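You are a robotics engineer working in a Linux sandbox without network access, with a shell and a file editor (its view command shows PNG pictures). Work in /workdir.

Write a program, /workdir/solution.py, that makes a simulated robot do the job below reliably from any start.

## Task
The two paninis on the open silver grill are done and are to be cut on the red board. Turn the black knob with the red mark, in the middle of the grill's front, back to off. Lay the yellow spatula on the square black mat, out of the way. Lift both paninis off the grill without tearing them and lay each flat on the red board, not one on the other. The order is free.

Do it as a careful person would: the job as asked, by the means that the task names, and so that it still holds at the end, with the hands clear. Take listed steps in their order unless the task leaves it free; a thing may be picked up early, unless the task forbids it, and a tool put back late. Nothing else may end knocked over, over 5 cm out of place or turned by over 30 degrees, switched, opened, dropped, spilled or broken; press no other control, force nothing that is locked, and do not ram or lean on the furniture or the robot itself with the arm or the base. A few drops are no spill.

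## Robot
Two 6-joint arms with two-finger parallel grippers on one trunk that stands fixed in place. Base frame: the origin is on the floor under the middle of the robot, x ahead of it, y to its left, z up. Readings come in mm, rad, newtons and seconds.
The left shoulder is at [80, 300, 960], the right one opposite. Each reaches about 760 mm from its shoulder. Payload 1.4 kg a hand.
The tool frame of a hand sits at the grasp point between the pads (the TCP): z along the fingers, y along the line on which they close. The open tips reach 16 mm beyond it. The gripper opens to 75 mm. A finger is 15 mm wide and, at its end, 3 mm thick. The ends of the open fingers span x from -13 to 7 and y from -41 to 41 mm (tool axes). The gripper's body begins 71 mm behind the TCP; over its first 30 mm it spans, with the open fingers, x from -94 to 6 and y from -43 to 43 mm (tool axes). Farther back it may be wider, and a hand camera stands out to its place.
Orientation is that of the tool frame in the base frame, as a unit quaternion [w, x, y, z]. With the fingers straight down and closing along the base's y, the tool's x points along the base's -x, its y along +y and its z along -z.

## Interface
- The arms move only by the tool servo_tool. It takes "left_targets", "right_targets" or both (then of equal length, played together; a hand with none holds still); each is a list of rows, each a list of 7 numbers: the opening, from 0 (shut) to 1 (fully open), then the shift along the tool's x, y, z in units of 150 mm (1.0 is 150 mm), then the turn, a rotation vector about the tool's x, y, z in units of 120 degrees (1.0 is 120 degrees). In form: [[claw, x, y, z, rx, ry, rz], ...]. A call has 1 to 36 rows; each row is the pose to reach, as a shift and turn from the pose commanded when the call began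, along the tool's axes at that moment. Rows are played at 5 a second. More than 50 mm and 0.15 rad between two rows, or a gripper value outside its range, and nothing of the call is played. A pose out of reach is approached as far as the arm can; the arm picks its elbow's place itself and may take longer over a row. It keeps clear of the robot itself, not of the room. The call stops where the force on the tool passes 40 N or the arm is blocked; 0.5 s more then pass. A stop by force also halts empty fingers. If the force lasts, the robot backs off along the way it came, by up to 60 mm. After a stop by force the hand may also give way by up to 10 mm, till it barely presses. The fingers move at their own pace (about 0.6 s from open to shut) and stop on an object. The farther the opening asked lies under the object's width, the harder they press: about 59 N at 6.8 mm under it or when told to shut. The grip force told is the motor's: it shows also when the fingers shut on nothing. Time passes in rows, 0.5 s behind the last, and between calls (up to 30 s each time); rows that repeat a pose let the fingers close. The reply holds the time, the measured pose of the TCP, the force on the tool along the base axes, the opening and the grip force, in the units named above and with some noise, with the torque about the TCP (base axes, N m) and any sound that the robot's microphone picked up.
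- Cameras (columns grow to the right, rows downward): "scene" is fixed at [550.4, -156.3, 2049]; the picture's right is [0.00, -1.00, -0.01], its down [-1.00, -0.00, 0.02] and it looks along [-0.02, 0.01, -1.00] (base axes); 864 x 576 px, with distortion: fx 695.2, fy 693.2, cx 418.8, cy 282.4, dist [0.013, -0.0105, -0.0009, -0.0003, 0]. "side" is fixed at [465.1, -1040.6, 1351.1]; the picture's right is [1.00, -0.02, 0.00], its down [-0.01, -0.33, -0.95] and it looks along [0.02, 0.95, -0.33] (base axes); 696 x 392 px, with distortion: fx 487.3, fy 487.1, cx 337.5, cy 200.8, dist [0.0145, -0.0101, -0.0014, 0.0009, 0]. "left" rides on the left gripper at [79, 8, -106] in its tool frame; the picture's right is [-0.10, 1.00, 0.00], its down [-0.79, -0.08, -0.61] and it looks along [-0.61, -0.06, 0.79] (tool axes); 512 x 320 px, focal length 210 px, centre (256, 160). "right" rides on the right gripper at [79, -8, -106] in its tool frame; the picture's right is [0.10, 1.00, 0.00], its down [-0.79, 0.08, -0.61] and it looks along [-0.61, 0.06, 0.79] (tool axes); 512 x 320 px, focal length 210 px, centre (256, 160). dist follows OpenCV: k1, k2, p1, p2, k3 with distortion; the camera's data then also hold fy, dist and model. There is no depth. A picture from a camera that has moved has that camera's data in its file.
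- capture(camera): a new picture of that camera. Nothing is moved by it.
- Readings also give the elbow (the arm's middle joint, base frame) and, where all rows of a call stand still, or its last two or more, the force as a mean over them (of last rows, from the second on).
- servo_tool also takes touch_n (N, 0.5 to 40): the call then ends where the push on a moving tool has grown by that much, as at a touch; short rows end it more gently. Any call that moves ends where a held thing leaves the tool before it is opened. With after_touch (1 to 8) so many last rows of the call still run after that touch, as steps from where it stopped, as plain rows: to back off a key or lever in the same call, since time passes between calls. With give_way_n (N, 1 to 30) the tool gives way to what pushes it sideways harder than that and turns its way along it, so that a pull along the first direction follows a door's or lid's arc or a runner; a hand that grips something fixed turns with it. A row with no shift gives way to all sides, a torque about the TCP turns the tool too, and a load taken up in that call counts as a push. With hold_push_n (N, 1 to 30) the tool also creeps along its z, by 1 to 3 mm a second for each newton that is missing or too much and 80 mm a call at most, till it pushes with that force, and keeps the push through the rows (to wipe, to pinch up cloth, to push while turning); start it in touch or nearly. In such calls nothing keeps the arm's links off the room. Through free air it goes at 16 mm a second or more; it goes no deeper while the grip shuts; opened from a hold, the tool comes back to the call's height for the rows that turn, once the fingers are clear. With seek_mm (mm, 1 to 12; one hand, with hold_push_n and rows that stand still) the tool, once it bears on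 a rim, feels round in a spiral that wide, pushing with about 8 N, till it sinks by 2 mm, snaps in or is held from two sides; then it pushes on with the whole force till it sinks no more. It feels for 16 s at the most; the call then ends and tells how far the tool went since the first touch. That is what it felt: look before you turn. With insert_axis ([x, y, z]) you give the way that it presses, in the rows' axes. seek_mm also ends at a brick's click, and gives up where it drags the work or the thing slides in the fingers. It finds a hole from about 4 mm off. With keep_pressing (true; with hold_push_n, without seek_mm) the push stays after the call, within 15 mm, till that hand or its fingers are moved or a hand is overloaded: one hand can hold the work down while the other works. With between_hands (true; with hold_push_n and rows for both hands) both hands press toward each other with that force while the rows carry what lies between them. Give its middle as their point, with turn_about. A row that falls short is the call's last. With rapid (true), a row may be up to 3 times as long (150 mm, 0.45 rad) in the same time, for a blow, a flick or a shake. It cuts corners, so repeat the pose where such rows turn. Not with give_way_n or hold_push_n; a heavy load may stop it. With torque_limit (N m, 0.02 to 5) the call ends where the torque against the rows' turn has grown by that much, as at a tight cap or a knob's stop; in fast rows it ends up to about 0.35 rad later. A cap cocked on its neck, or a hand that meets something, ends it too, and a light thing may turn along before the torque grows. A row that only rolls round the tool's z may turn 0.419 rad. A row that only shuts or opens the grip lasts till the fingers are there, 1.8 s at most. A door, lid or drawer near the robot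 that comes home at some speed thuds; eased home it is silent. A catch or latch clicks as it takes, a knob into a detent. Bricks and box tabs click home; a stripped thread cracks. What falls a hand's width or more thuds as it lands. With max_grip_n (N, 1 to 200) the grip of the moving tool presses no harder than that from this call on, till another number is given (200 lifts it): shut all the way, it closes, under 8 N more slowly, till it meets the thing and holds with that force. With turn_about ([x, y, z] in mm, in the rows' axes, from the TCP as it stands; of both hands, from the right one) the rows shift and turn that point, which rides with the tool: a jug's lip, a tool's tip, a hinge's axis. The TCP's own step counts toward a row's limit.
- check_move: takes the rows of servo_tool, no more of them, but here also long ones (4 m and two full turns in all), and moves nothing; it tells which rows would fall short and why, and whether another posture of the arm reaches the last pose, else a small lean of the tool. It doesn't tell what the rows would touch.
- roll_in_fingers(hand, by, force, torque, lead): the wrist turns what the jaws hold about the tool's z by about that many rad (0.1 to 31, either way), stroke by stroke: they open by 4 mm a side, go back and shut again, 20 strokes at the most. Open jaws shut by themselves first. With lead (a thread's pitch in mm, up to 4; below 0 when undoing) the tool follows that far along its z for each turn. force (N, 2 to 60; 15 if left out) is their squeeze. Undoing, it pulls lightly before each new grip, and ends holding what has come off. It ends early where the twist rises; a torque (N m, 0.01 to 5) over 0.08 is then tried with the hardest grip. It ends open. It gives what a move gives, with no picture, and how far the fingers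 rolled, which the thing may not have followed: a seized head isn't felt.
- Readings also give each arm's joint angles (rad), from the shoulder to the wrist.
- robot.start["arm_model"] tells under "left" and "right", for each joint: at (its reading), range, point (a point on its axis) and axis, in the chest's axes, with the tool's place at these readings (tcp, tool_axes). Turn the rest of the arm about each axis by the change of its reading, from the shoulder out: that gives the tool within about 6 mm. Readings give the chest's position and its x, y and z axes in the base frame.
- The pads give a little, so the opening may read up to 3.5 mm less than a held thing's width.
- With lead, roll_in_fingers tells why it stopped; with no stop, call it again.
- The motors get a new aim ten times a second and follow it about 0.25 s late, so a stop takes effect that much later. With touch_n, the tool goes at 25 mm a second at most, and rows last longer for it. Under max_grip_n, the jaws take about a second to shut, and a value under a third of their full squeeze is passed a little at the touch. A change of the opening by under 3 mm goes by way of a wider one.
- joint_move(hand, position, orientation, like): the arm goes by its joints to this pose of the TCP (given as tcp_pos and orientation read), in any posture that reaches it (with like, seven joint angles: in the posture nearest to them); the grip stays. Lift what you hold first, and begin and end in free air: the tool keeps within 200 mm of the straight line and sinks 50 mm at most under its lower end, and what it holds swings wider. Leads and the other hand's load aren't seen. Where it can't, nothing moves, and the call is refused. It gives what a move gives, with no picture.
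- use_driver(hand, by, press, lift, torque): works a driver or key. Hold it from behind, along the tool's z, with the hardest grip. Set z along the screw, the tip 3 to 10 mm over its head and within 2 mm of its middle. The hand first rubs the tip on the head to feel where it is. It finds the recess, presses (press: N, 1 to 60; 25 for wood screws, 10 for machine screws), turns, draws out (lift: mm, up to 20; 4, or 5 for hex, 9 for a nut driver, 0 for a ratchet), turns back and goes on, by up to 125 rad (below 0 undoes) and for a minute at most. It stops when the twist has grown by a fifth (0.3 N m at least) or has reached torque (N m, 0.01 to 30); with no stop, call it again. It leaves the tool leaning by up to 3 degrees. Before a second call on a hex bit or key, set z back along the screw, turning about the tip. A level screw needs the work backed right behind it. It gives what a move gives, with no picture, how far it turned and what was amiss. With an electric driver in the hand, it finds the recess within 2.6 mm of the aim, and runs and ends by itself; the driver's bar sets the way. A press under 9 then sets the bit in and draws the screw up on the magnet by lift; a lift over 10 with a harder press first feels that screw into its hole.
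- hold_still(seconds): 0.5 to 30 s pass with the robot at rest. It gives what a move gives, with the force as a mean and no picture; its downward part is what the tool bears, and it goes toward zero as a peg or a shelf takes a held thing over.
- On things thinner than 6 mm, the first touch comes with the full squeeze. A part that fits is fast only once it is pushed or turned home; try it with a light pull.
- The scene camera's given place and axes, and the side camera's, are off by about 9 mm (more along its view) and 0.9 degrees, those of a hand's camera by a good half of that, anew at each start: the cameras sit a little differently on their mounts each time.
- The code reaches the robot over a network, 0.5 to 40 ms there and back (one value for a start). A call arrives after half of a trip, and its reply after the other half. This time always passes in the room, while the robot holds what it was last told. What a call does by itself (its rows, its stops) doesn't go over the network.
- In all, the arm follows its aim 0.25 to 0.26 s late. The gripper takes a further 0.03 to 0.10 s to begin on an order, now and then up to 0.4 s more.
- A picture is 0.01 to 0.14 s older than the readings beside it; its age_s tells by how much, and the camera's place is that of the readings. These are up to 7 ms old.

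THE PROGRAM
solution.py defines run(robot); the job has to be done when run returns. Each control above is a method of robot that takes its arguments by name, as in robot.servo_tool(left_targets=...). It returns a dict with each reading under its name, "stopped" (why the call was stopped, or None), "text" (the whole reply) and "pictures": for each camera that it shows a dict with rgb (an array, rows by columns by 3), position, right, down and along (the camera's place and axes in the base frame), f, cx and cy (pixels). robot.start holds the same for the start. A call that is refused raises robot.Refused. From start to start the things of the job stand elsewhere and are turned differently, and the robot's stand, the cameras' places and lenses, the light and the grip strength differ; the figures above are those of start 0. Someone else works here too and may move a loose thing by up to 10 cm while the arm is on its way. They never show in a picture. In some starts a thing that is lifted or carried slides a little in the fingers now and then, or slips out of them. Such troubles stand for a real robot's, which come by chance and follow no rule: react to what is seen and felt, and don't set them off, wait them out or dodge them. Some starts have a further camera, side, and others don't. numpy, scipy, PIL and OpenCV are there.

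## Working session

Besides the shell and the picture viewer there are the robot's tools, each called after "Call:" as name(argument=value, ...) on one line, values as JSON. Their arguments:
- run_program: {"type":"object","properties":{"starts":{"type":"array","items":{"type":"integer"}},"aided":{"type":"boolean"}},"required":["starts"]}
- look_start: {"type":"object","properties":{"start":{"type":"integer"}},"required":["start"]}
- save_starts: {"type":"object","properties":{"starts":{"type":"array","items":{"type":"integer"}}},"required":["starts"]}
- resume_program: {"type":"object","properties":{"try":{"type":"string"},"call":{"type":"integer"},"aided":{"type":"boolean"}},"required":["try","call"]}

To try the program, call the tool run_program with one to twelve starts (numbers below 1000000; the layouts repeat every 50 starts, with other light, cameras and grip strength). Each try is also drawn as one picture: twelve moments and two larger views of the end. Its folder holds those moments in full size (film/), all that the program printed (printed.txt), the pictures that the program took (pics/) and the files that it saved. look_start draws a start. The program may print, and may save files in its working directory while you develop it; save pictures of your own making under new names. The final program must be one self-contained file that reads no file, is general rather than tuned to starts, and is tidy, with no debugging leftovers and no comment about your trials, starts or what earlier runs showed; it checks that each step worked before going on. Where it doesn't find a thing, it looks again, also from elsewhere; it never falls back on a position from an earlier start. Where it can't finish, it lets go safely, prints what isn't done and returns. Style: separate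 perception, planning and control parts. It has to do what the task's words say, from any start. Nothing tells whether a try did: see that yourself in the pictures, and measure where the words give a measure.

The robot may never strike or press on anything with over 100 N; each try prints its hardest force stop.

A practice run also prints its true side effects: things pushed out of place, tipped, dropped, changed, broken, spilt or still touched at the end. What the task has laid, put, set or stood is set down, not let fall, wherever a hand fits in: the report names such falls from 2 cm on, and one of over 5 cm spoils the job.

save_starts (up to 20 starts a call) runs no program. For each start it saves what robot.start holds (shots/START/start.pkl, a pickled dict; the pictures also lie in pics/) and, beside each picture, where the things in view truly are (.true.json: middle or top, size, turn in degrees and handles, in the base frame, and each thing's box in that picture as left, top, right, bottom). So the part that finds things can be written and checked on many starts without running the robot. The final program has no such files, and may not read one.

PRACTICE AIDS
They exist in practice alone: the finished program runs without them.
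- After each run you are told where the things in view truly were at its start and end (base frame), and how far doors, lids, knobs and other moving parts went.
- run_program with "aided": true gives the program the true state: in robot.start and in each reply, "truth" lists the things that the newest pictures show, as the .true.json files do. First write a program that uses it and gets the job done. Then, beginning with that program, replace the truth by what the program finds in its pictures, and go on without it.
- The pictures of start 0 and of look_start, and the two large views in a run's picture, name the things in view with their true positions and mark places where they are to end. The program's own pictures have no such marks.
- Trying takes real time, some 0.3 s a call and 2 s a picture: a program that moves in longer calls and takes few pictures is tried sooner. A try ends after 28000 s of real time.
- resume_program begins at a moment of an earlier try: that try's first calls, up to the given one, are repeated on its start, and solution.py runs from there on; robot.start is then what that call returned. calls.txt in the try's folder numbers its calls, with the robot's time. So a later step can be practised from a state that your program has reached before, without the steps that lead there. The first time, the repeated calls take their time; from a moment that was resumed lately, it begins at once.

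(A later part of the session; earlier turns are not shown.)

```bash
cd /workdir; cat src/c_hand.py
```

```text
# ======================================================================================
# Perception: the hand cameras
# ======================================================================================

def finger_rims(opening):
    return [(FINGER + [0, opening / 2, 0]) * [1, side, 1] for side in (1, -1)]


class HandCamera:
    """Takes its white from the counter and its true place from the fingers that it shows."""

    def __init__(self, picture, tool, opening):
        view = View(picture)
        grid = Grid(view, COUNTER_Z, 4.0)
        x, y = np.moveaxis(grid.points[..., :2] - tool.p[:2], -1, 0)
        near = grid.warp(view.rgb)[(np.abs(x - 170) < 70) & (np.abs(y) < 200)]
        self.white = counter_colour(near)
        view.balance(self.white)
        fingers = traced(*[resample(rim, 80) for rim in finger_rims(opening)])
        seen, share = fit_contour(view, ramp(view.light, 0.75, 0.15), fingers, tool,
                                  (4, 4, 4, 0.1, 0.1, 0.1), (16, 12, 8, 5, 3, 3))
        self.mount_shift = (tool.p - seen.p) @ view.pose.R if share > 0.4 else np.zeros(3)

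    def view(self, picture, tool, opening):
        view = View(picture, self.mount_shift).balance(self.white)
        body = np.array(list(itertools.product((6, -94), (-45, 45), (-54, -80))))
        hidden = np.zeros(view.visible.shape, np.uint8)
        for part in (*finger_rims(opening), body):
            cv2.fillConvexPoly(hidden, cv2.convexHull(view.project(tool.apply(part)).astype(np.int32)), 1)
        view.visible = 1.0 - cv2.dilate(hidden, np.ones((5, 5), np.uint8)).astype(np.float32)
        return view


def search_contour(view, image, contour, guess, spread, shifts, favoured=lambda pose: False):
    """The best fit from starts that are shifted across the view by these lengths."""
    starts = [guess.shifted(view.pose.R[:, :2] @ shift) for shift in itertools.product(shifts, shifts)]
    fits = [fit_contour(view, image, contour, start, spread, (12, 8, 5, 3)) for start in starts]
    best, _ = max(fits, key=lambda fit: fit[1] + 0.3 * favoured(fit[0]))
    return fit_contour(view, image, contour, best, spread, (5, 3, 3))


@dataclass(frozen=True)
class Knob:
    pose: Pose              # at the middle of its disc: x inward along its axis, z toward off
    angle: float            # degrees clockwise from off
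    lit: bool               # its red mark glows while the grill is on

    @property
    def off(self):
        return abs(self.angle) < 6 and not self.lit


def knob_pose(plate):
    return plate @ Pose(KNOB_OFFSET, np.column_stack([KNOB_AXIS, [0, 1, 0], np.cross(KNOB_AXIS, [0, 1, 0])]))


def panel_patch(view, image, knob, height):
    """A map as seen on a plane in front of the knob's disc, with the places left and up of it."""
    left, up = np.meshgrid(np.arange(-110, 110, 0.5), np.arange(-70, 70, 0.5))
    pixels = view.project(knob.apply(np.stack([np.full_like(up, -height), left, up], axis=-1)))
    clear = cv2.erode(sample(view.visible, pixels), np.ones((9, 9), np.uint8)) > 0.9
    return sample(image, pixels), clear, left, up


def line_direction(patch, region, left, up, angles):
    """Of these angles, clockwise from up, the one along which a patch has the straightest edges."""
    to_up, to_left = (slope[region] for slope in np.gradient(cv2.GaussianBlur(patch, (0, 0), 1.5)))
    left, up = left[region], up[region]

    def sharpness(angle):
        c, s = np.cos(np.radians(angle)), np.sin(np.radians(angle))
        sums = np.bincount((10 * (left * c + up * s) + 1500).astype(int), to_left * c + to_up * s, 3000)
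        return (gaussian_filter1d(sums, 5.0) ** 2).sum()

    return float(max(angles, key=sharpness))


def corrected_range(view, knob):
    """Move the knob along the line of sight until the grill's front shows at its true height."""
    patch, clear, left, up = panel_patch(view, view.light, knob, 0.0)
    clear &= np.abs(left) < 90
    counts, up = clear.sum(axis=1), up[:, 0]
    slope = np.gradient(gaussian_filter1d((patch * clear).sum(axis=1) / np.maximum(counts, 1), 1.5))
    slope *= minimum_filter1d(counts, 9) > 20
    top, bottom = np.argmin(slope * (np.abs(up - 34) < 6)), np.argmax(slope * (np.abs(up + 37) < 6))
    scale = PANEL_HEIGHT / max(up[top] - up[bottom], 1.0)
    return knob.shifted((scale - 1) * (knob.p - view.pose.p)) if abs(scale - 1) < 0.09 else knob


def measure_knob(view, guess, shifts=(0,)):
    """The black disc near a guess, preferring one that bears a red mark; or None."""
    bearings = np.linspace(0, 2 * np.pi, 48, endpoint=False)
    rim = traced(KNOB_RADIUS * np.column_stack([0 * bearings, np.sin(bearings), np.cos(bearings)]))
    shade, mark = np.log(view.light + 0.05), ramp(view.redness, 0.12, 0.25)

    def glows(pose):
        patch, _, left, up = panel_patch(view, mark, pose, KNOB_BAR_HEIGHT)
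        return patch[np.hypot(left, up) < KNOB_RADIUS].sum() > 20

    pose, share = search_contour(view, ramp(shade, -0.3, -1.9), rim, guess, (12, 12, 12, 0, 0, 0), shifts, glows)
    if DEBUG: print(f"   knob share {share:.2f} {pose.p}", end=" ")
    if share < 0.5:
        return None
    patch, clear, left, up = panel_patch(view, shade, pose, 0.0)
    casing = line_direction(patch, clear & (np.abs(up) > 29), left, up, np.arange(80, 100, 0.5)) - 90
    pose = corrected_range(view, pose @ Pose(np.zeros(3), turn([1, 0, 0], casing)))
    patch, clear, left, up = panel_patch(view, shade, pose, 0.7 * KNOB_BAR_HEIGHT)
    angle = line_direction(patch, clear & (np.hypot(left, up) < 14), left, up, range(-45, 135))
    if DEBUG: print(f"{pose.p} casing {casing:.1f} angle {angle:.1f} lit {glows(pose)}")
    return Knob(pose, angle, glows(pose))


def measure_spatula(view, guess):
    pose, share = search_contour(view, view.yellow, traced(SPATULA_OUTLINE), guess,
                                 (12, 12, 0, 3, 3, 4), (-15, 0, 15))
    if DEBUG: print(f"   spatula share {share:.2f} {pose.p - guess.p} {pose.yaw - guess.yaw:.1f}")
    level = Pose.flat(0, 0, 0, pose.yaw)
    return level.shifted(pose.apply(SPATULA_NECK) - level.apply(SPATULA_NECK)) if share > 0.55 else None


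def measure_panini(view, guess):
    """Where it lies, or None.  Its picture tells the bearing well, but the range only roughly."""
    solid = np.vstack([guess.outline + UP * z for z in (1.0, PANINI_THICKNESS - 1.0)])
    pose, share = search_contour(view, view.bread, silhouette(solid), guess.pose,
                                 (8, 8, 6, 2, 2, 3), (-12, 0, 12))
    sight = unit(pose.p - view.pose.p)
    farther = (pose.p - guess.pose.p) @ sight
    if DEBUG: print(f"   panini share {share:.2f} {pose.p - guess.pose.p} farther {farther:.1f} {np.degrees(rotvec(pose.R @ guess.pose.R.T))}")
    return Pose(pose.p - 0.6 * farther * sight, guess.pose.R) if share > 0.6 and abs(farther) < 35 else None
```

```bash
cd /workdir; cat src/d_plan.py
```

```text
# ======================================================================================
# Planning: reach, room and routes
# ======================================================================================

class Trouble(Exception):
    """A step did not work; the job lets go, looks again and carries on."""


class Kinematics:
    """An arm: a turning base, three joints that bend in one upright plane, and a wrist."""

    JOINTS = [0, 1, 3, 4, 5, 6]

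    def __init__(self, start, hand):
        model = start["arm_model"][hand]
        chest = Pose(np.array(start["chest position"], float), np.array(start["chest axes"], float).T)
        self.rest = np.array(model["at"])[self.JOINTS]
        self.low, self.high = np.array(model["range"])[self.JOINTS].T
        self.points = chest.apply(model["point"])[self.JOINTS]
        self.axes = unit(np.array(model["axis"])[self.JOINTS]) @ chest.R.T
        self.tool = chest @ Pose(np.array(model["tcp"]), rot(rotvec(np.array(model["tool_axes"]).T)))
        self.wrist = np.r_[self.tool.local(self.points[5])[:2], self.tool.local(self.points[4])[2]]
        corners = np.vstack([self.points[1:4], self.tool.apply(self.wrist)])
        self.links = np.linalg.norm(np.diff(corners, axis=0), axis=1)
        self.shoulder = np.array([np.linalg.norm((self.points[1] - self.points[0])[:2]), self.points[1, 2]])
        self.sense = np.sign(self._angles(self.forward(self.rest + 0.01)) - self._angles(self.tool))
        self.zero = self.rest - self.sense * self._angles(self.tool)

    def _angles(self, tool):
        upper, fore, wrist = self.links
        fingers = tool.R[:, 2]
        x, y, z = tool.apply(self.wrist) - self.points[0] * [1, 1, 0]
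        out, side = unit(np.array([[x, y, 0], [-y, x, 0]]))
        pitch = np.pi - np.arctan2(fingers @ out, -fingers[2])
        ahead, up = [np.hypot(x, y), z] - self.shoulder - wrist * np.array([np.sin(pitch), np.cos(pitch)])
        bend = np.arccos(np.clip((ahead ** 2 + up ** 2 - upper ** 2 - fore ** 2) / (2 * upper * fore), -1, 1))
        lean = np.arctan2(ahead, up) - np.arctan2(fore * np.sin(bend), upper + fore * np.cos(bend))
        pin = (out * np.cos(pitch) - UP * np.sin(pitch)) @ tool.R
        return np.array([np.arctan2(y, x), lean, bend, pitch - lean - bend,
                         np.arccos(fingers @ side), np.arctan2(-pin[1], pin[0])])

    def solve(self, tool):
        return self.sense * self._angles(tool) + self.zero

    def forward(self, angles):
        tool = self.tool
        for point, axis, change in reversed(list(zip(self.points, self.axes, angles - self.rest))):
            R = rot(axis * change)
            tool = Pose(point - R @ point, R) @ tool
        return tool

    def reaches(self, tools, spare=0.0):
        """Whether the arm gets to all poses with that many mm to spare before any limit."""
        low, high = self.low + spare / 150, self.high - spare / 150
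        low[2] = self.zero[2] + 2 * np.arccos(1 - (spare + 0.5) / self.links[:2].sum())
        return all(np.all(low < angles) and np.all(angles < high) for angles in map(self.solve, tools))


@dataclass(frozen=True)
class Block:
    """An upright box with rounded corners, given by the middle of its top."""
    top: Pose
    size: tuple
    rounding: float = 0.0

    def distance(self, points):
        """Seen from above; negative inside."""
        beyond = np.abs(self.top.local(points)[:, :2]) - np.array(self.size) / 2 + self.rounding
        return (np.linalg.norm(np.maximum(beyond, 0), axis=1) + np.minimum(beyond.max(axis=1), 0)
                - self.rounding)


COUNTER = Block(Pose.flat(COUNTER_FRONT + 350, 0, COUNTER_Z, 0), (700, 3000))


def panini_block(panini):
    size = np.ptp(panini.outline, axis=0)[:2] + 4
    return Block(panini.pose.shifted(UP * PANINI_THICKNESS), tuple(size), size[1] / 2)


@dataclass(frozen=True)
class Scene:
    plate: Pose = None
    board: Pose = None
    mat: Pose = None
    spatula: Pose = None
    paninis: tuple = ()

    @property
    def surfaces(self):
        known = ((self.plate, PLATE_SIZE), (self.board, BOARD_SIZE), (self.mat, MAT_SIZE))
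        return [COUNTER] + [Block(pose, size) for pose, size in known if pose]

    @property
    def obstacles(self):
        blocks = self.surfaces + [panini_block(panini) for panini in self.paninis]
        if self.plate:
            blocks += [Block(self.plate @ Pose.flat(*top, 0), size) for top, size in GRILL_PARTS]
        if self.spatula:
            blocks += [Block(self.spatula @ Pose.flat(*top, 0), size) for top, size in SPATULA_PARTS]
        return blocks

    def support(self, points):
        """The height of the surface under each point."""
        return np.max([np.where(block.distance(points) < 0, block.top.p[2], COUNTER_Z)
                       for block in self.surfaces], axis=0)

    @property
    def complete(self):
        return all((self.plate, self.board, self.mat, self.spatula)) and len(self.paninis) == 2

    def without(self, panini):
        return replace(self, paninis=tuple(other for other in self.paninis if other is not panini))


def read_scene(scene, view):
    """Add to a scene what it lacks and this view shows."""
    scene = replace(scene, plate=scene.plate or find_plate(view), board=scene.board or find_board(view),
                    mat=scene.mat or find_mat(view))
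    return replace(scene, spatula=scene.spatula or find_spatula(view, scene.support),
                   paninis=max(scene.paninis, tuple(find_paninis(view, scene.support)), key=len))


def follow_surfaces(scene, view):
    """The same scene, unless the view shows that the board or the mat has been moved."""
    def moved(old, new):
        return old and new and (old.gap(new)[0] > 15 or abs(wrap(new.yaw - old.yaw, 90)) > 6)

    board, mat = find_board(view), find_mat(view)
    if DEBUG: print("   hover", board and (board.p - scene.board.p), mat and (mat.p - scene.mat.p))
    if moved(scene.board, board):
        carried = board @ scene.board.inverse()
        scene = replace(scene, board=board, paninis=tuple(
            replace(panini, pose=carried @ panini.pose) if panini.pose.p[2] == BOARD_Z else panini
            for panini in scene.paninis))
    return replace(scene, mat=mat) if moved(scene.mat, mat) else scene


def finger_tips(opening):
    """Shapes are spheres in tool axes: x, y, z and radius."""
    return np.array([[x, side * opening / 2, z, 2] for x, _, z in FINGER[1:3] for side in (1, -1)])


def hand_body(hand):
    flanks = np.array([[6, 48, -15, 2], [6, 62, -55, 2], [-58, 62, -62, 2], [-94, 43, -71, 2], [0, 38, -100, 6]])
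    camera = np.r_[CAMERA + [0, 8 if hand == "left" else -8, 0], 15]
    return np.vstack([flanks, flanks * [1, -1, 1, 1], camera, [40, 0, -106, 8], [-44, 0, -166, 50]])


def rise(tool, shape, obstacles, margin):
    """How far the tool must go up for its shape to clear the obstacles; negative if it does."""
    points, reach = tool.apply(shape[:, :3]), shape[:, 3] + margin
    return max(np.where(block.distance(points) < reach, block.top.p[2] + reach - points[:, 2], -np.inf).max()
               for block in obstacles)


def plan_route(kinematics, start, goal, shape, obstacles, margin):
    """The joints' straight way between two poses, raised just enough to pass over everything."""
    first, last = kinematics.solve(start), kinematics.solve(goal)
    count = 3 + int(np.abs(last - first).max() / 0.02)
    way = [kinematics.forward(angles) for angles in np.linspace(first, last, count)]
    places = np.array([tool.p for tool in way])
    needed = places[:, 2] + [max(rise(tool, shape, obstacles, margin), 0) for tool in way]
    travelled = np.r_[0, np.cumsum(np.linalg.norm(np.diff(places[:, :2], axis=0), axis=1) + 2)]
    heights = (needed - 1.2 * np.abs(travelled[:, None] - travelled)).max(axis=1)
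    route = [tool.at_height(z) for tool, z in zip(way, heights)]
    raised = [tool for tool, extra in zip(route, heights - places[:, 2]) if extra > 1]
    return route + [goal] if kinematics.reaches(raised, 4) else None


# ======================================================================================
# Planning: grasps and places
# ======================================================================================

LOOKOUTS = [(hand, Pose(np.array([360.0, y, 1170.0]), hand_axes(0, 12)))
            for hand, y in (("right", -480), ("right", -200), ("left", 200))]


def knob_view(knob):
    """A tool pose from which the camera looks along the knob's axis."""
    R = knob.R @ hand_axes(0, 50)
    return Pose(knob.apply([-80, 0, 0]), R)


def knob_grasp(knob, angle, standoff=0.0):
    """The pads on both flanks of the bar, with the camera under the knob when it is off."""
    R = knob.R @ turn([1, 0, 0], angle) @ hand_axes(0, 90 - KNOB_SLANT)
    return Pose(knob.apply([-KNOB_TIP_GAP - standoff, 0, 0]) - R @ [-2, 0, 14], R)


@dataclass(frozen=True)
class Transfer:
    """Which hand takes the spatula, and how it holds it in the spatula's frame."""
    hand: str
    hold: Pose
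    goal: Pose
    onto_mat: bool = True


def spatula_holds():
    """Across the neck, near its centre of mass; the most upright first."""
    options = itertools.product((0, 180), (0, 15, 30), (0, 12, -12, 20, -20))
    for heading, tilt, lean in sorted(options, key=lambda option: 0.3 * option[1] + abs(option[2])):
        R = hand_axes(heading, tilt, lean)
        yield Pose(SPATULA_NECK - R @ [-2, 0, 2], R)


def spatula_load(hold):
    """The shape of the held spatula, for planning its route."""
    return np.insert(hold.local(SPATULA_PROFILE[::2] * [1, 0, 0]), 3, 5, axis=1)


def spatula_view(tool):
    return tool.advanced(-45).shifted(25 * UP)


def laid_spatula(scene, x, y, yaw):
    pose = Pose.flat(x, y, 0, yaw)
    return pose.at_height(scene.support(pose.apply(SPATULA_FEET)).mean())


def spatula_margin(spatula, mat):
    """How far the spatula's outline stays inside the mat."""
    return -Block(mat, MAT_SIZE).distance(spatula.apply(SPATULA_OUTLINE)).max()


def mat_places(scene):
    """Along a diagonal, where the whole spatula fits; those clear of the counter's edge first."""
    places = []
    for skew, corner in itertools.product((0, 8, -8), (45, 135, 225, 315)):
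        yaw = scene.mat.yaw + corner + skew
        places.append(laid_spatula(scene, *(scene.mat.p - 12 * turn(UP, yaw)[:, 0])[:2], yaw))
    return sorted(places, key=lambda place: COUNTER.distance(place.apply(SPATULA_FEET)).max() > 0)


def relay_places(scene):
    """Places between the shoulders where one hand can leave the spatula for the other."""
    def free(place):
        outline = place.apply(SPATULA_OUTLINE)
        feet = place.apply(SPATULA_FEET)
        return (COUNTER.distance(outline).max() < -5
                and all(np.abs(block.distance(feet)).min() > 25 for block in scene.surfaces)
                and all(panini_block(panini).distance(outline).min() > 30 for panini in scene.paninis))

    spots = sorted(itertools.product(range(420, 541, 30), range(-60, 121, 30)),
                   key=lambda spot: np.hypot(spot[0] - 480, spot[1] - 20))
    return list(filter(free, (laid_spatula(scene, x, y, yaw) for x, y in spots for yaw in range(0, 360, 20))))


def spatula_transfers(scene, arms, start, goals, spare):
    obstacles = replace(scene, spatula=None).obstacles

    def possible(hand, tool):
        way = [tool, tool.advanced(-32), spatula_view(tool), tool.shifted(SPATULA_LIFT * UP)]
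        return (arms[hand].reaches(way, spare)
                and all(rise(pose, hand_body(hand), obstacles, 14) < 0 for pose in way))

    for hold, hand in itertools.product(spatula_holds(), arms):
        if possible(hand, start @ hold):
            yield from (Transfer(hand, hold, goal) for goal in goals if possible(hand, goal @ hold))


def plan_spatula(scene, arms):
    """Straight to the mat if one hand reaches both; else to where the other hand can take over."""
    def direct(start, spare):
        return next(spatula_transfers(scene, arms, start, goals, spare), None)

    goals = mat_places(scene)
    return direct(scene.spatula, 12) or next(
        (replace(transfer, onto_mat=False)
         for transfer in spatula_transfers(scene, arms, scene.spatula, relay_places(scene), 12)
         if direct(transfer.goal, 28)), None)


def spatula_place(scene, kinematics, transfer, hold):
    """The tool pose that lays the held spatula down, on the mat as it lies now."""
    goals = [transfer.goal]
    if transfer.onto_mat and spatula_margin(transfer.goal, scene.mat) < 0:
        goals = mat_places(scene) + relay_places(scene)
    return next((goal @ hold for goal in goals if kinematics.reaches([(goal @ hold).shifted(35 * UP)], 5)), None)


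@dataclass(frozen=True)
class Pinch:
    """A hold on one end of a panini, which is wider in the middle than the gripper opens."""
    hand: str
    heading: float          # from the panini's length axis
    tilt: float

    def tool(self, panini, short):
        """With the TCP that far short of the middle and the fingertips just off the ground."""
        frame = panini @ Pose.flat(0, 0, 0, self.heading)
        R = hand_axes(0, self.tilt)
        return frame @ Pose(np.array([-short, 0, PINCH_TIP_GAP - (R @ FINGER[2])[2]]), R)

    def view(self, panini):
        """In front of the panini, with the camera no lower than its top."""
        tool = self.tool(panini, 90)
        return tool.shifted(max(25, panini.p[2] + PANINI_THICKNESS - tool.apply(CAMERA)[2]) * UP)

    @property
    def load(self):
        """The shape of the held panini, whose far end droops."""
        tool = self.tool(Pose.flat(0, 0, 0, -self.heading), PINCH_SEAT)
        return np.insert(tool.local([[-40, 0, 22], [0, 25, 10], [0, -25, 10], [45, 0, -2]]), 3, 20, axis=1)


def lifted(tool):
    """Where a panini is taken from a grasp: up, and a little toward the robot."""
    return tool.shifted(PANINI_LIFT * UP - 15 * unit(tool.R[:, 2] * [1, 1, 0]))


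def plan_pinch(scene, arms, panini):
    obstacles = scene.without(panini).obstacles
    options = sorted(itertools.product(range(-30, 31, 5), range(20, 76, 5), (12, 8, 4)),
                     key=lambda option: 0.07 * option[0] ** 2 + abs(option[1] - 46) - 2.5 * option[2])
    for (skew, tilt, spare), end, hand in itertools.product(options, (0, 180), arms):
        pinch = Pinch(hand, end + skew, tilt)
        way = [pinch.view(panini.pose), pinch.tool(panini.pose, 75), pinch.tool(panini.pose, PINCH_PUSH)]
        if (arms[hand].reaches(way + [lifted(way[-1])], spare)
                and all(rise(tool, hand_body(hand), obstacles, 2 + 0.6 * spare) < 0 for tool in way)):
            return pinch
    return None


def panini_margin(panini, scene):
    """How far a panini stays inside the board and away from the other things on it."""
    footprint = panini.footprint
    others = [block for block in scene.without(panini).obstacles if block.top.p[2] > BOARD_Z]
    return min([-Block(scene.board, BOARD_SIZE).distance(footprint).max()]
               + [block.distance(footprint).min() for block in others])


def unserved(scene):
    """The paninis that do not yet lie free on the board, nearest first."""
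    return sorted((panini for panini in scene.paninis if panini_margin(panini, scene) < -3),
                  key=lambda panini: panini.pose.gap(scene.board)[0])


def plan_serving(scene, kinematics, panini, pinch):
    """Where on the board the held panini goes, and with which tilt of the hand.

    The first takes the far half, so that the second is not carried over it.
    """
    obstacles, board = scene.obstacles, Block(scene.board, BOARD_SIZE)
    empty = all(board.distance(other.footprint).min() > 0 for other in scene.paninis)
    wish = scene.board.p + (np.array([65, 20, 0]) if empty else np.array([-75, -15, 0]))
    spots = scene.board.apply(list(itertools.product(range(-130, 131, 10), range(-70, 71, 10), [0])))

    def cost(place):
        margin = panini_margin(replace(panini, pose=place), scene)
        awkward = 0.1 * np.linalg.norm(place.p - wish) + 0.1 * abs(wrap(place.yaw + pinch.heading + 30))
        return awkward - min(margin, 40) if margin > 8 else np.inf

    places = [Pose.flat(*spot, heading - pinch.heading) for spot in spots[::2] for heading in range(-60, 61, 15)]
    for price, place in sorted(zip(map(cost, places), places), key=lambda pair: pair[0]):
        if price == np.inf:
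            break
        for tilt in sorted(range(25, 61, 5), key=lambda tilt: abs(tilt - pinch.tilt - 1))[:5]:
            tool = replace(pinch, tilt=tilt).tool(place, PINCH_SEAT)
            if (kinematics.reaches([tool, tool.shifted(60 * UP)], 15)
                    and rise(tool, hand_body(pinch.hand), obstacles, 12) < 0):
                return tool
    return None
```

```bash
cd /workdir; cat src/e_arm.py
```

```text
# ======================================================================================
# Control: one arm
# ======================================================================================

FAST, CAREFUL, SLOW = 1.0, 0.55, 0.2        # shares of the longest step that a row may take
ROW_LIMITS = np.array([47.0, 8.0])          # mm and degrees
NO_TRIM = Pose(np.zeros(3), np.eye(3))


def paced(way, speed):
    """Rows along a list of poses that start and end gently."""
    gaps = np.array([a.gap(b) for a, b in zip(way, way[1:])])
    effort = np.r_[0, np.cumsum((gaps / ROW_LIMITS).max(axis=1) / speed + 1e-6)]
    t = np.linspace(0, 1, int(1.4 * effort[-1]) + 2)[1:]
    marks = np.interp((t - 0.4 * np.sin(2 * np.pi * t) / (2 * np.pi)) * effort[-1], effort, range(len(way)))
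    legs = np.minimum(marks.astype(int), len(way) - 2)
    return [way[leg].toward(way[leg + 1], mark - leg) for leg, mark in zip(legs, marks)]


class Arm:
    """Moves a hand to poses as they are read, making up for the friction of its soft joints."""

    def __init__(self, robot, hand):
        self.robot, self.hand, self.reply = robot, hand, robot.start
        self.kinematics = Kinematics(robot.start, hand)
        self.camera = HandCamera(robot.start["pictures"][hand], self.pose, self.width)
        side = 1 if hand == "left" else -1
        self.home = Pose(np.array([270.0, side * 500.0, 1060.0]), hand_axes(side * 20, 15))
        self.opening = MAX_OPENING
        self.taken_at = None            # where the hand took what it holds
        self.target = self.pose         # where the hand should be
        self.command = self.pose        # what the robot was last told
        self.trim = NO_TRIM             # from the one to the other
        self.adrift = False             # whether the command is only known roughly

    @property
    def pose(self):
        w, x, y, z = self.reply[f"{self.hand}_orientation"]
        return Pose(np.array(self.reply[f"{self.hand}_tcp_pos"], float),
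                    Rotation.from_quat([x, y, z, w]).as_matrix())

    @property
    def width(self):
        return self.reply[f"{self.hand}_gripper_width"]

    def _play(self, poses, **options):
        commands = [Pose(pose.p + self.trim.p, self.trim.R @ pose.R) for pose in poses]
        lead_in = int(np.max(np.array(self.command.gap(commands[0])) / ROW_LIMITS))
        commands[:0] = [self.command.toward(commands[0], (i + 1) / (lead_in + 1)) for i in range(lead_in)]
        self.target = poses[-1]
        for first in range(0, len(commands), 36):
            part = commands[first:first + 36]
            steps = [self.command.inverse() @ command for command in part]
            rows = [np.r_[self.opening / MAX_OPENING, step.p / 150, rotvec(step.R) / np.radians(120)].tolist()
                    for step in steps]
            try:
                self.reply = self.robot.servo_tool(**{f"{self.hand}_targets": rows}, **options)
            except self.robot.Refused as refusal:
                self._give_up(f"a move was refused: {refusal}")
            self.command = part[-1]
            if DEBUG: self.report(len(rows))
            self._check_arrival()

    def _check_arrival(self):
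        distance, angle = self.pose.gap(Pose(self.command.p - self.trim.p, self.trim.R.T @ self.command.R))
        if self.reply["stopped"] or "out of reach" in self.reply["text"]:
            self.command, self.trim, self.adrift = self.pose, NO_TRIM, True
        if self.reply["stopped"] or distance > 35 or angle > 12:
            self._give_up(self.reply["stopped"] or f"the {self.hand} hand fell short of its aim")

    def _give_up(self, reason):
        self.target, self.trim = self.pose, NO_TRIM
        raise Trouble(reason)

    def anchor(self):
        """After a move that was cut short, tell the robot in absolute terms where the hand belongs."""
        if self.adrift:
            x, y, z, w = Rotation.from_matrix(self.target.R).as_quat()
            with suppress(self.robot.Refused):
                self.reply = self.robot.joint_move(
                    hand=self.hand, position=self.target.p.tolist(), orientation=[w, x, y, z],
                    like=list(self.reply[f"{self.hand}_joint angles"]))
                self.command, self.trim, self.adrift = self.target, NO_TRIM, False
                if DEBUG: self.report(0)

    def follow(self, *legs, speed=CAREFUL):
        """Each leg is a list of poses; the hand slows down between legs."""
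        rows, start = [], self.target
        for leg in legs:
            rows += paced([start] + leg, speed)
            start = leg[-1]
        self._play(rows)

    def move(self, *goals, speed=CAREFUL):
        self.follow(*[[goal] for goal in goals], speed=speed)

    def travel(self, goal, obstacles, load=None):
        """Go to a pose over the obstacles; load is the shape of what is held."""
        shape = np.vstack([hand_body(self.hand), finger_tips(MAX_OPENING)] + ([] if load is None else [load]))
        margins = (25, 12) if load is None else (25, 15, 5)
        routes = (plan_route(self.kinematics, self.target, goal, shape, obstacles, margin) for margin in margins)
        route = next(filter(None, routes), None)
        if route is None:
            raise Trouble(f"the {self.hand} arm finds no free way")
        self.trim = NO_TRIM
        self.follow(route, speed=FAST if load is None else CAREFUL)

    def settle(self, tolerance, rounds=3):
        """Shift the command until the reading matches the target."""
        for _ in range(rounds):
            distance, angle = self.pose.gap(self.target)
            if distance < tolerance and angle < tolerance:
                return
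            shift = np.clip(self.target.p - self.pose.p, -12, 12)
            spin = np.clip(rotvec(self.target.R @ self.pose.R.T), -0.05, 0.05)
            self.trim = Pose(np.clip(self.trim.p + shift, -22, 22), rot(spin) @ self.trim.R)
            self._play([self.target])

    def relax(self):
        """Aim at where the hand is, so that it no longer leans on what it holds."""
        self.target, self.trim = self.pose, NO_TRIM
        self._play([self.target])

    def shut(self, force):
        """Close the fingers with that force; returns how wide the held thing is."""
        self.opening = 0.0
        for _ in range(3):
            with suppress(Trouble):
                self._play([self.target] * 2, max_grip_n=force)
                if self.reply[f"{self.hand}_grasp_force"] > 0.5 * force:
                    break
        self.taken_at = self.pose
        return self.width

    def open(self, opening=MAX_OPENING):
        self.opening, self.taken_at = opening, None
        self._play([self.target])

    def look(self):
        picture = self.robot.capture(camera=self.hand)["pictures"][self.hand]
        return self.camera.view(picture, self.pose, self.width)
```

```bash
cd /workdir; cat src/f_job.py; cat dev/build.sh; cat dev/ed.py; cat dev/s.py
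```

```text
# ======================================================================================
# Control: the job
# ======================================================================================

def need(found, complaint):
    if found is None:
        raise Trouble(complaint)
    return found


class Job:
    ATTEMPTS = {"knob": 4, "spatula": 8, "paninis": 9}

    def __init__(self, robot):
        self.robot = robot
        self.arms = {hand: Arm(robot, hand) for hand in ("right", "left")}
        self.reach = {hand: arm.kinematics for hand, arm in self.arms.items()}
        self.advance = overhead_advance(overhead_view(robot.start["pictures"]["scene"]))
        self.drift = np.zeros(3)        # the overhead camera's error, as measured at the knob
        self.scene = read_scene(Scene(), self.overhead(robot.start))
        self.knob = None

    def work(self):
        steps = {"knob": self.switch_off, "spatula": self.move_spatula, "paninis": self.serve_panini}
        attempts = Counter()
        if not self.scene.complete:
            self.survey()
        while todo := [name for name in self.left_to_do() if attempts[name] < self.ATTEMPTS[name]]:
            attempts[todo[0]] += 1
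            try:
                steps[todo[0]]()
            except Trouble as trouble:
                print(f"{todo[0]}: {trouble}")
                self.let_go()
            self.survey()
        for complaint in self.left_to_do().values():
            print(f"Not done: {complaint}.")

    def left_to_do(self):
        scene, todo = self.scene, {}
        if not (self.knob and self.knob.off):
            todo["knob"] = "the knob is not at off"
        if not (scene.spatula and scene.mat and spatula_margin(scene.spatula, scene.mat) > -12):
            todo["spatula"] = "the spatula is not on the mat"
        if not scene.board or len(scene.paninis) < 2 or unserved(scene):
            todo["paninis"] = "the paninis are not both on the board"
        return todo

    # Looking and keeping safe ----------------------------------------------------------

    def overhead(self, reply=None):
        reply = reply or self.robot.capture(camera="scene")
        view = overhead_view(reply["pictures"]["scene"], self.advance)
        view.pose = view.pose.shifted(self.drift)
        return view

    def views(self):
        """The counter from overhead; then again, and from each raised hand."""
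        yield self.overhead()
        yield self.overhead()
        for hand, lookout in LOOKOUTS:
            with suppress(Trouble):
                self.arms[hand].travel(lookout, self.scene.obstacles)
                yield self.arms[hand].look()
            self.park()

    def survey(self):
        self.park()
        scene = Scene()
        for view in self.views():
            scene = read_scene(scene, view)
            if scene.complete:
                break
        self.scene = replace(scene, plate=scene.plate or self.scene.plate)
        self.park()
        if DEBUG: self.tell()

    def park(self):
        for arm in self.arms.values():
            for _ in range(3):
                if arm.target.gap(arm.home)[0] < 30:
                    arm.anchor()
                    break
                try:
                    arm.travel(arm.home, self.scene.obstacles)
                except Trouble:
                    self.withdraw(arm)

    @staticmethod
    def withdraw(arm):
        with suppress(Trouble):
            arm.move(arm.target.advanced(-35).shifted(20 * UP))

    def let_go(self):
        """After a failed step: put back what is still held, open the hands and draw them away."""
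        for arm in self.arms.values():
            if arm.taken_at and arm.width > 8:
                with suppress(Trouble):
                    if arm.target.gap(arm.taken_at)[0] > 60:
                        z = max(arm.taken_at.p[2] + PANINI_LIFT, arm.target.p[2])
                        arm.move(arm.target.at_height(z), arm.taken_at.at_height(z))
                    arm.move(arm.taken_at, speed=SLOW)
            if arm.target.gap(arm.home)[0] > 30:
                with suppress(Trouble):
                    arm.open(KNOB_OPENING if arm.width < 13 else MAX_OPENING)
                self.withdraw(arm)
            arm.opening = MAX_OPENING

    # The knob --------------------------------------------------------------------------

    def find_knob(self, arm):
        """Look at the grill's front, from other places too if need be."""
        guess = self.knob.pose if self.knob else knob_pose(need(self.scene.plate, "the grill is not in sight"))
        for shift in ([0, 0, 0], [-40, 20, 10], [-40, -20, 10]):
            arm.travel(knob_view(guess).shifted(shift), self.scene.obstacles)
            knob = measure_knob(arm.look(), guess, (0,) if self.knob else (-30, -15, 0, 15, 30))
            if knob and (knob.lit or self.knob):
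                if not self.knob:
                    self.drift = (knob.pose.p - guess.p) * [1, 1, 0]
                self.knob = knob
                return knob
        raise Trouble("the knob with the red mark is not in sight")

    def switch_off(self):
        arm = self.arms["right"]
        knob = self.find_knob(arm)
        if knob.off:
            return
        arm.opening = 50.0
        arm.travel(knob_grasp(knob.pose, knob.angle, 25), [COUNTER])
        arm.settle(2.5)
        knob = need(measure_knob(arm.look(), knob.pose), "the knob is not between the fingers")
        standoff = self.grip_bar(arm, knob)
        arm.follow([knob_grasp(knob.pose, angle, standoff) for angle in np.linspace(knob.angle, -2.0, 20)])
        arm.relax()
        arm.target = arm.target.shifted(-5 * knob.pose.R[:, 0])
        arm.open(KNOB_OPENING)
        arm.move(arm.target.shifted(-25 * knob.pose.R[:, 0]))
        arm.opening = MAX_OPENING
        if not self.find_knob(arm).off:
            raise Trouble(f"the knob stands at {self.knob.angle:.0f} degrees")

    @staticmethod
    def grip_bar(arm, knob):
        """The fingers' gap tells whether they hold the bar, sit on its broad foot or have missed it."""
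        arm.opening, standoff = KNOB_OPENING, 0.0
        arm.move(knob_grasp(knob.pose, knob.angle, 18), speed=SLOW)
        for _ in range(3):
            arm.move(knob_grasp(knob.pose, knob.angle, standoff), speed=SLOW)
            arm.settle(2.5, rounds=2)
            if DEBUG: arm.look()
            width = arm.shut(KNOB_GRIP)
            if 4 < width < 13:
                return standoff
            arm.open(KNOB_OPENING)
            standoff += 5 if width > 4 else -5
        raise Trouble("the fingers missed the knob's bar")

    # Carrying --------------------------------------------------------------------------

    def carry(self, arm, load, choose_place, lift):
        """Bring the load over its place; choose anew if the board or the mat has been moved."""
        for _ in range(3):
            place = need(choose_place(self.scene), "there is no place to lay it")
            arm.travel(place.shifted(lift * UP), self.scene.obstacles, load)
            before = self.scene
            self.scene = follow_surfaces(before, self.overhead())
            if self.scene is before:
                arm.settle(4, rounds=2)
                return place
        raise Trouble("its place keeps moving")

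    # The spatula -----------------------------------------------------------------------

    def move_spatula(self):
        spatula = need(self.scene.spatula, "the spatula is not in sight")
        need(self.scene.mat, "the mat is not in sight")
        transfer = need(plan_spatula(self.scene, self.reach), "no hand can take it to the mat")
        arm, hold = self.arms[transfer.hand], transfer.hold
        arm.travel(spatula_view(spatula @ hold), self.scene.obstacles)
        seen = need(measure_spatula(arm.look(), spatula), "it is not where it was")
        grasp = seen @ hold
        arm.opening = SPATULA_OPENING
        arm.move(grasp.advanced(-32))
        arm.settle(3, rounds=2)
        arm.move(grasp.advanced(3), speed=SLOW)
        if DEBUG: arm.look()
        if not 12 < arm.shut(SPATULA_GRIP) < 32:
            raise Trouble("the fingers missed its neck")
        hold = hold.at_height(arm.pose.p[2] - spatula.p[2])
        arm.move(arm.target.shifted(SPATULA_LIFT * UP), speed=SLOW)
        self.scene = replace(self.scene, spatula=None)
        place = self.carry(arm, spatula_load(hold), lambda scene: spatula_place(scene, arm.kinematics, transfer, hold), 35)
        arm.move(place.shifted(-10 * UP), speed=SLOW)
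        arm.open(SPATULA_OPENING)
        arm.move(place.shifted(45 * UP))
        arm.opening = MAX_OPENING
        self.scene = replace(self.scene, spatula=place @ hold.inverse())

    # The paninis -----------------------------------------------------------------------

    def serve_panini(self):
        need(self.scene.board, "the board is not in sight")
        pinches = ((panini, plan_pinch(self.scene, self.reach, panini)) for panini in unserved(self.scene))
        panini, pinch = need(next((pair for pair in pinches if pair[1]), None), "none is in sight and in reach")
        if DEBUG: print("PINCH", pinch, panini.pose.p, panini.pose.yaw)
        arm = self.arms[pinch.hand]
        self.pinch_panini(arm, panini, pinch)
        height = arm.pose.p[2] - pinch.tool(panini.pose, 0).p[2]
        arm.move(lifted(arm.target), speed=SLOW)
        if DEBUG: arm.look()
        self.scene = self.scene.without(panini)
        place = self.carry(arm, pinch.load, lambda scene: plan_serving(scene, arm.kinematics, panini, pinch), PANINI_LIFT)
        if DEBUG: arm.look()
        place = place.shifted(height * UP)
        arm.move(place.shifted(-6 * UP), speed=SLOW)
        if DEBUG: arm.look()
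        arm.open()
        back = -unit(place.R[:, 2] * [1, 1, 0])
        arm.move(place.shifted(15 * UP + 25 * back), place.shifted(65 * UP + 40 * back))

    def pinch_panini(self, arm, panini, pinch):
        """Slide the open fingers along its sides until it fills them, and squeeze it lightly."""
        arm.travel(pinch.view(panini.pose), self.scene.obstacles)
        lying = need(measure_panini(arm.look(), panini), "it is not where it was")
        arm.move(pinch.tool(lying, 78))
        arm.settle(3, rounds=2)
        if DEBUG: arm.look()
        arm.move(pinch.tool(lying, 62), speed=SLOW)
        arm.settle(2.5, rounds=1)
        for short in (PINCH_PUSH, PINCH_PUSH - 10):
            arm.move(pinch.tool(lying, short), speed=SLOW)
            arm.settle(4, rounds=1)
            if DEBUG: arm.look()
            if 46 < arm.shut(PANINI_GRIP) < 72:
                return
            arm.open()
        raise Trouble("the fingers found no good hold on it")


def run(robot):
    Job(robot).work()
#!/bin/bash
# build.sh dev [extra.py] | final
cd /workdir
if [ "$1" = dev ]; then cat src/[a-z]_*.py $2 dev/debug.py > solution.py
else cat src/[a-z]_*.py | python3 -c "
import sys
out=[];skip=None
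for l in sys.stdin:
    ind=len(l)-len(l.lstrip())
    if skip is not None and l.strip() and ind>skip: continue
    skip=None
    if l.lstrip().startswith('if DEBUG'): skip=ind; continue
    out.append(l)
sys.stdout.write(''.join(out))" > solution.py; fi
python3 -m py_compile solution.py && wc -l solution.py
def sub(f,a,b):
    f='/workdir/src/'+f; s=open(f).read(); assert s.count(a)==1,(f,a,s.count(a)); open(f,'w').write(s.replace(a,b))
def between(f,a,b,new):
    f='/workdir/src/'+f; s=open(f).read(); assert s.count(a)==1,(f,a,s.count(a)); i=s.index(a); j=s.index(b,i) if b else len(s); open(f,'w').write(s[:i]+new+s[j:])
import sys,glob,re
# short digest of the logs of a run
for f in sorted(glob.glob(f'/workdir/runs/{sys.argv[1]}/printed.txt'),key=lambda f:int(f.split('start')[-1].split('/')[0])):
    L=open(f).read().split('\n'); out=[]
    for l in L:
        if re.match(r'(knob|spatula|paninis|Not done|Traceback|\w*Error)',l): out.append('!! '+l[:90])
        elif ' shut ' in l: out.append('w'+re.search(r' w([\d.]+)',l).group(1))
        elif 'knob share' in l and 'angle' in l: out.append('k'+re.search(r'angle (\S+)',l).group(1))
        elif 'spatula share' in l: out.append('S'+l.split()[2])
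        elif 'panini share' in l: out.append('P'+l.split()[2]+'/'+re.search(r'farther (\S+)',l).group(1))
        elif 'out of reach' in l: out.append('OOR@'+l.split()[0])
        elif ' n0 ' in l: out.append('anchor')
    sc=[l for l in L if l.startswith('SCENE')]
    print(f.split('/')[-2],' '.join(out),'||',re.sub(r'\s+',' ',sc[-1][sc[-1].index(' S '):]) if sc else '')
```

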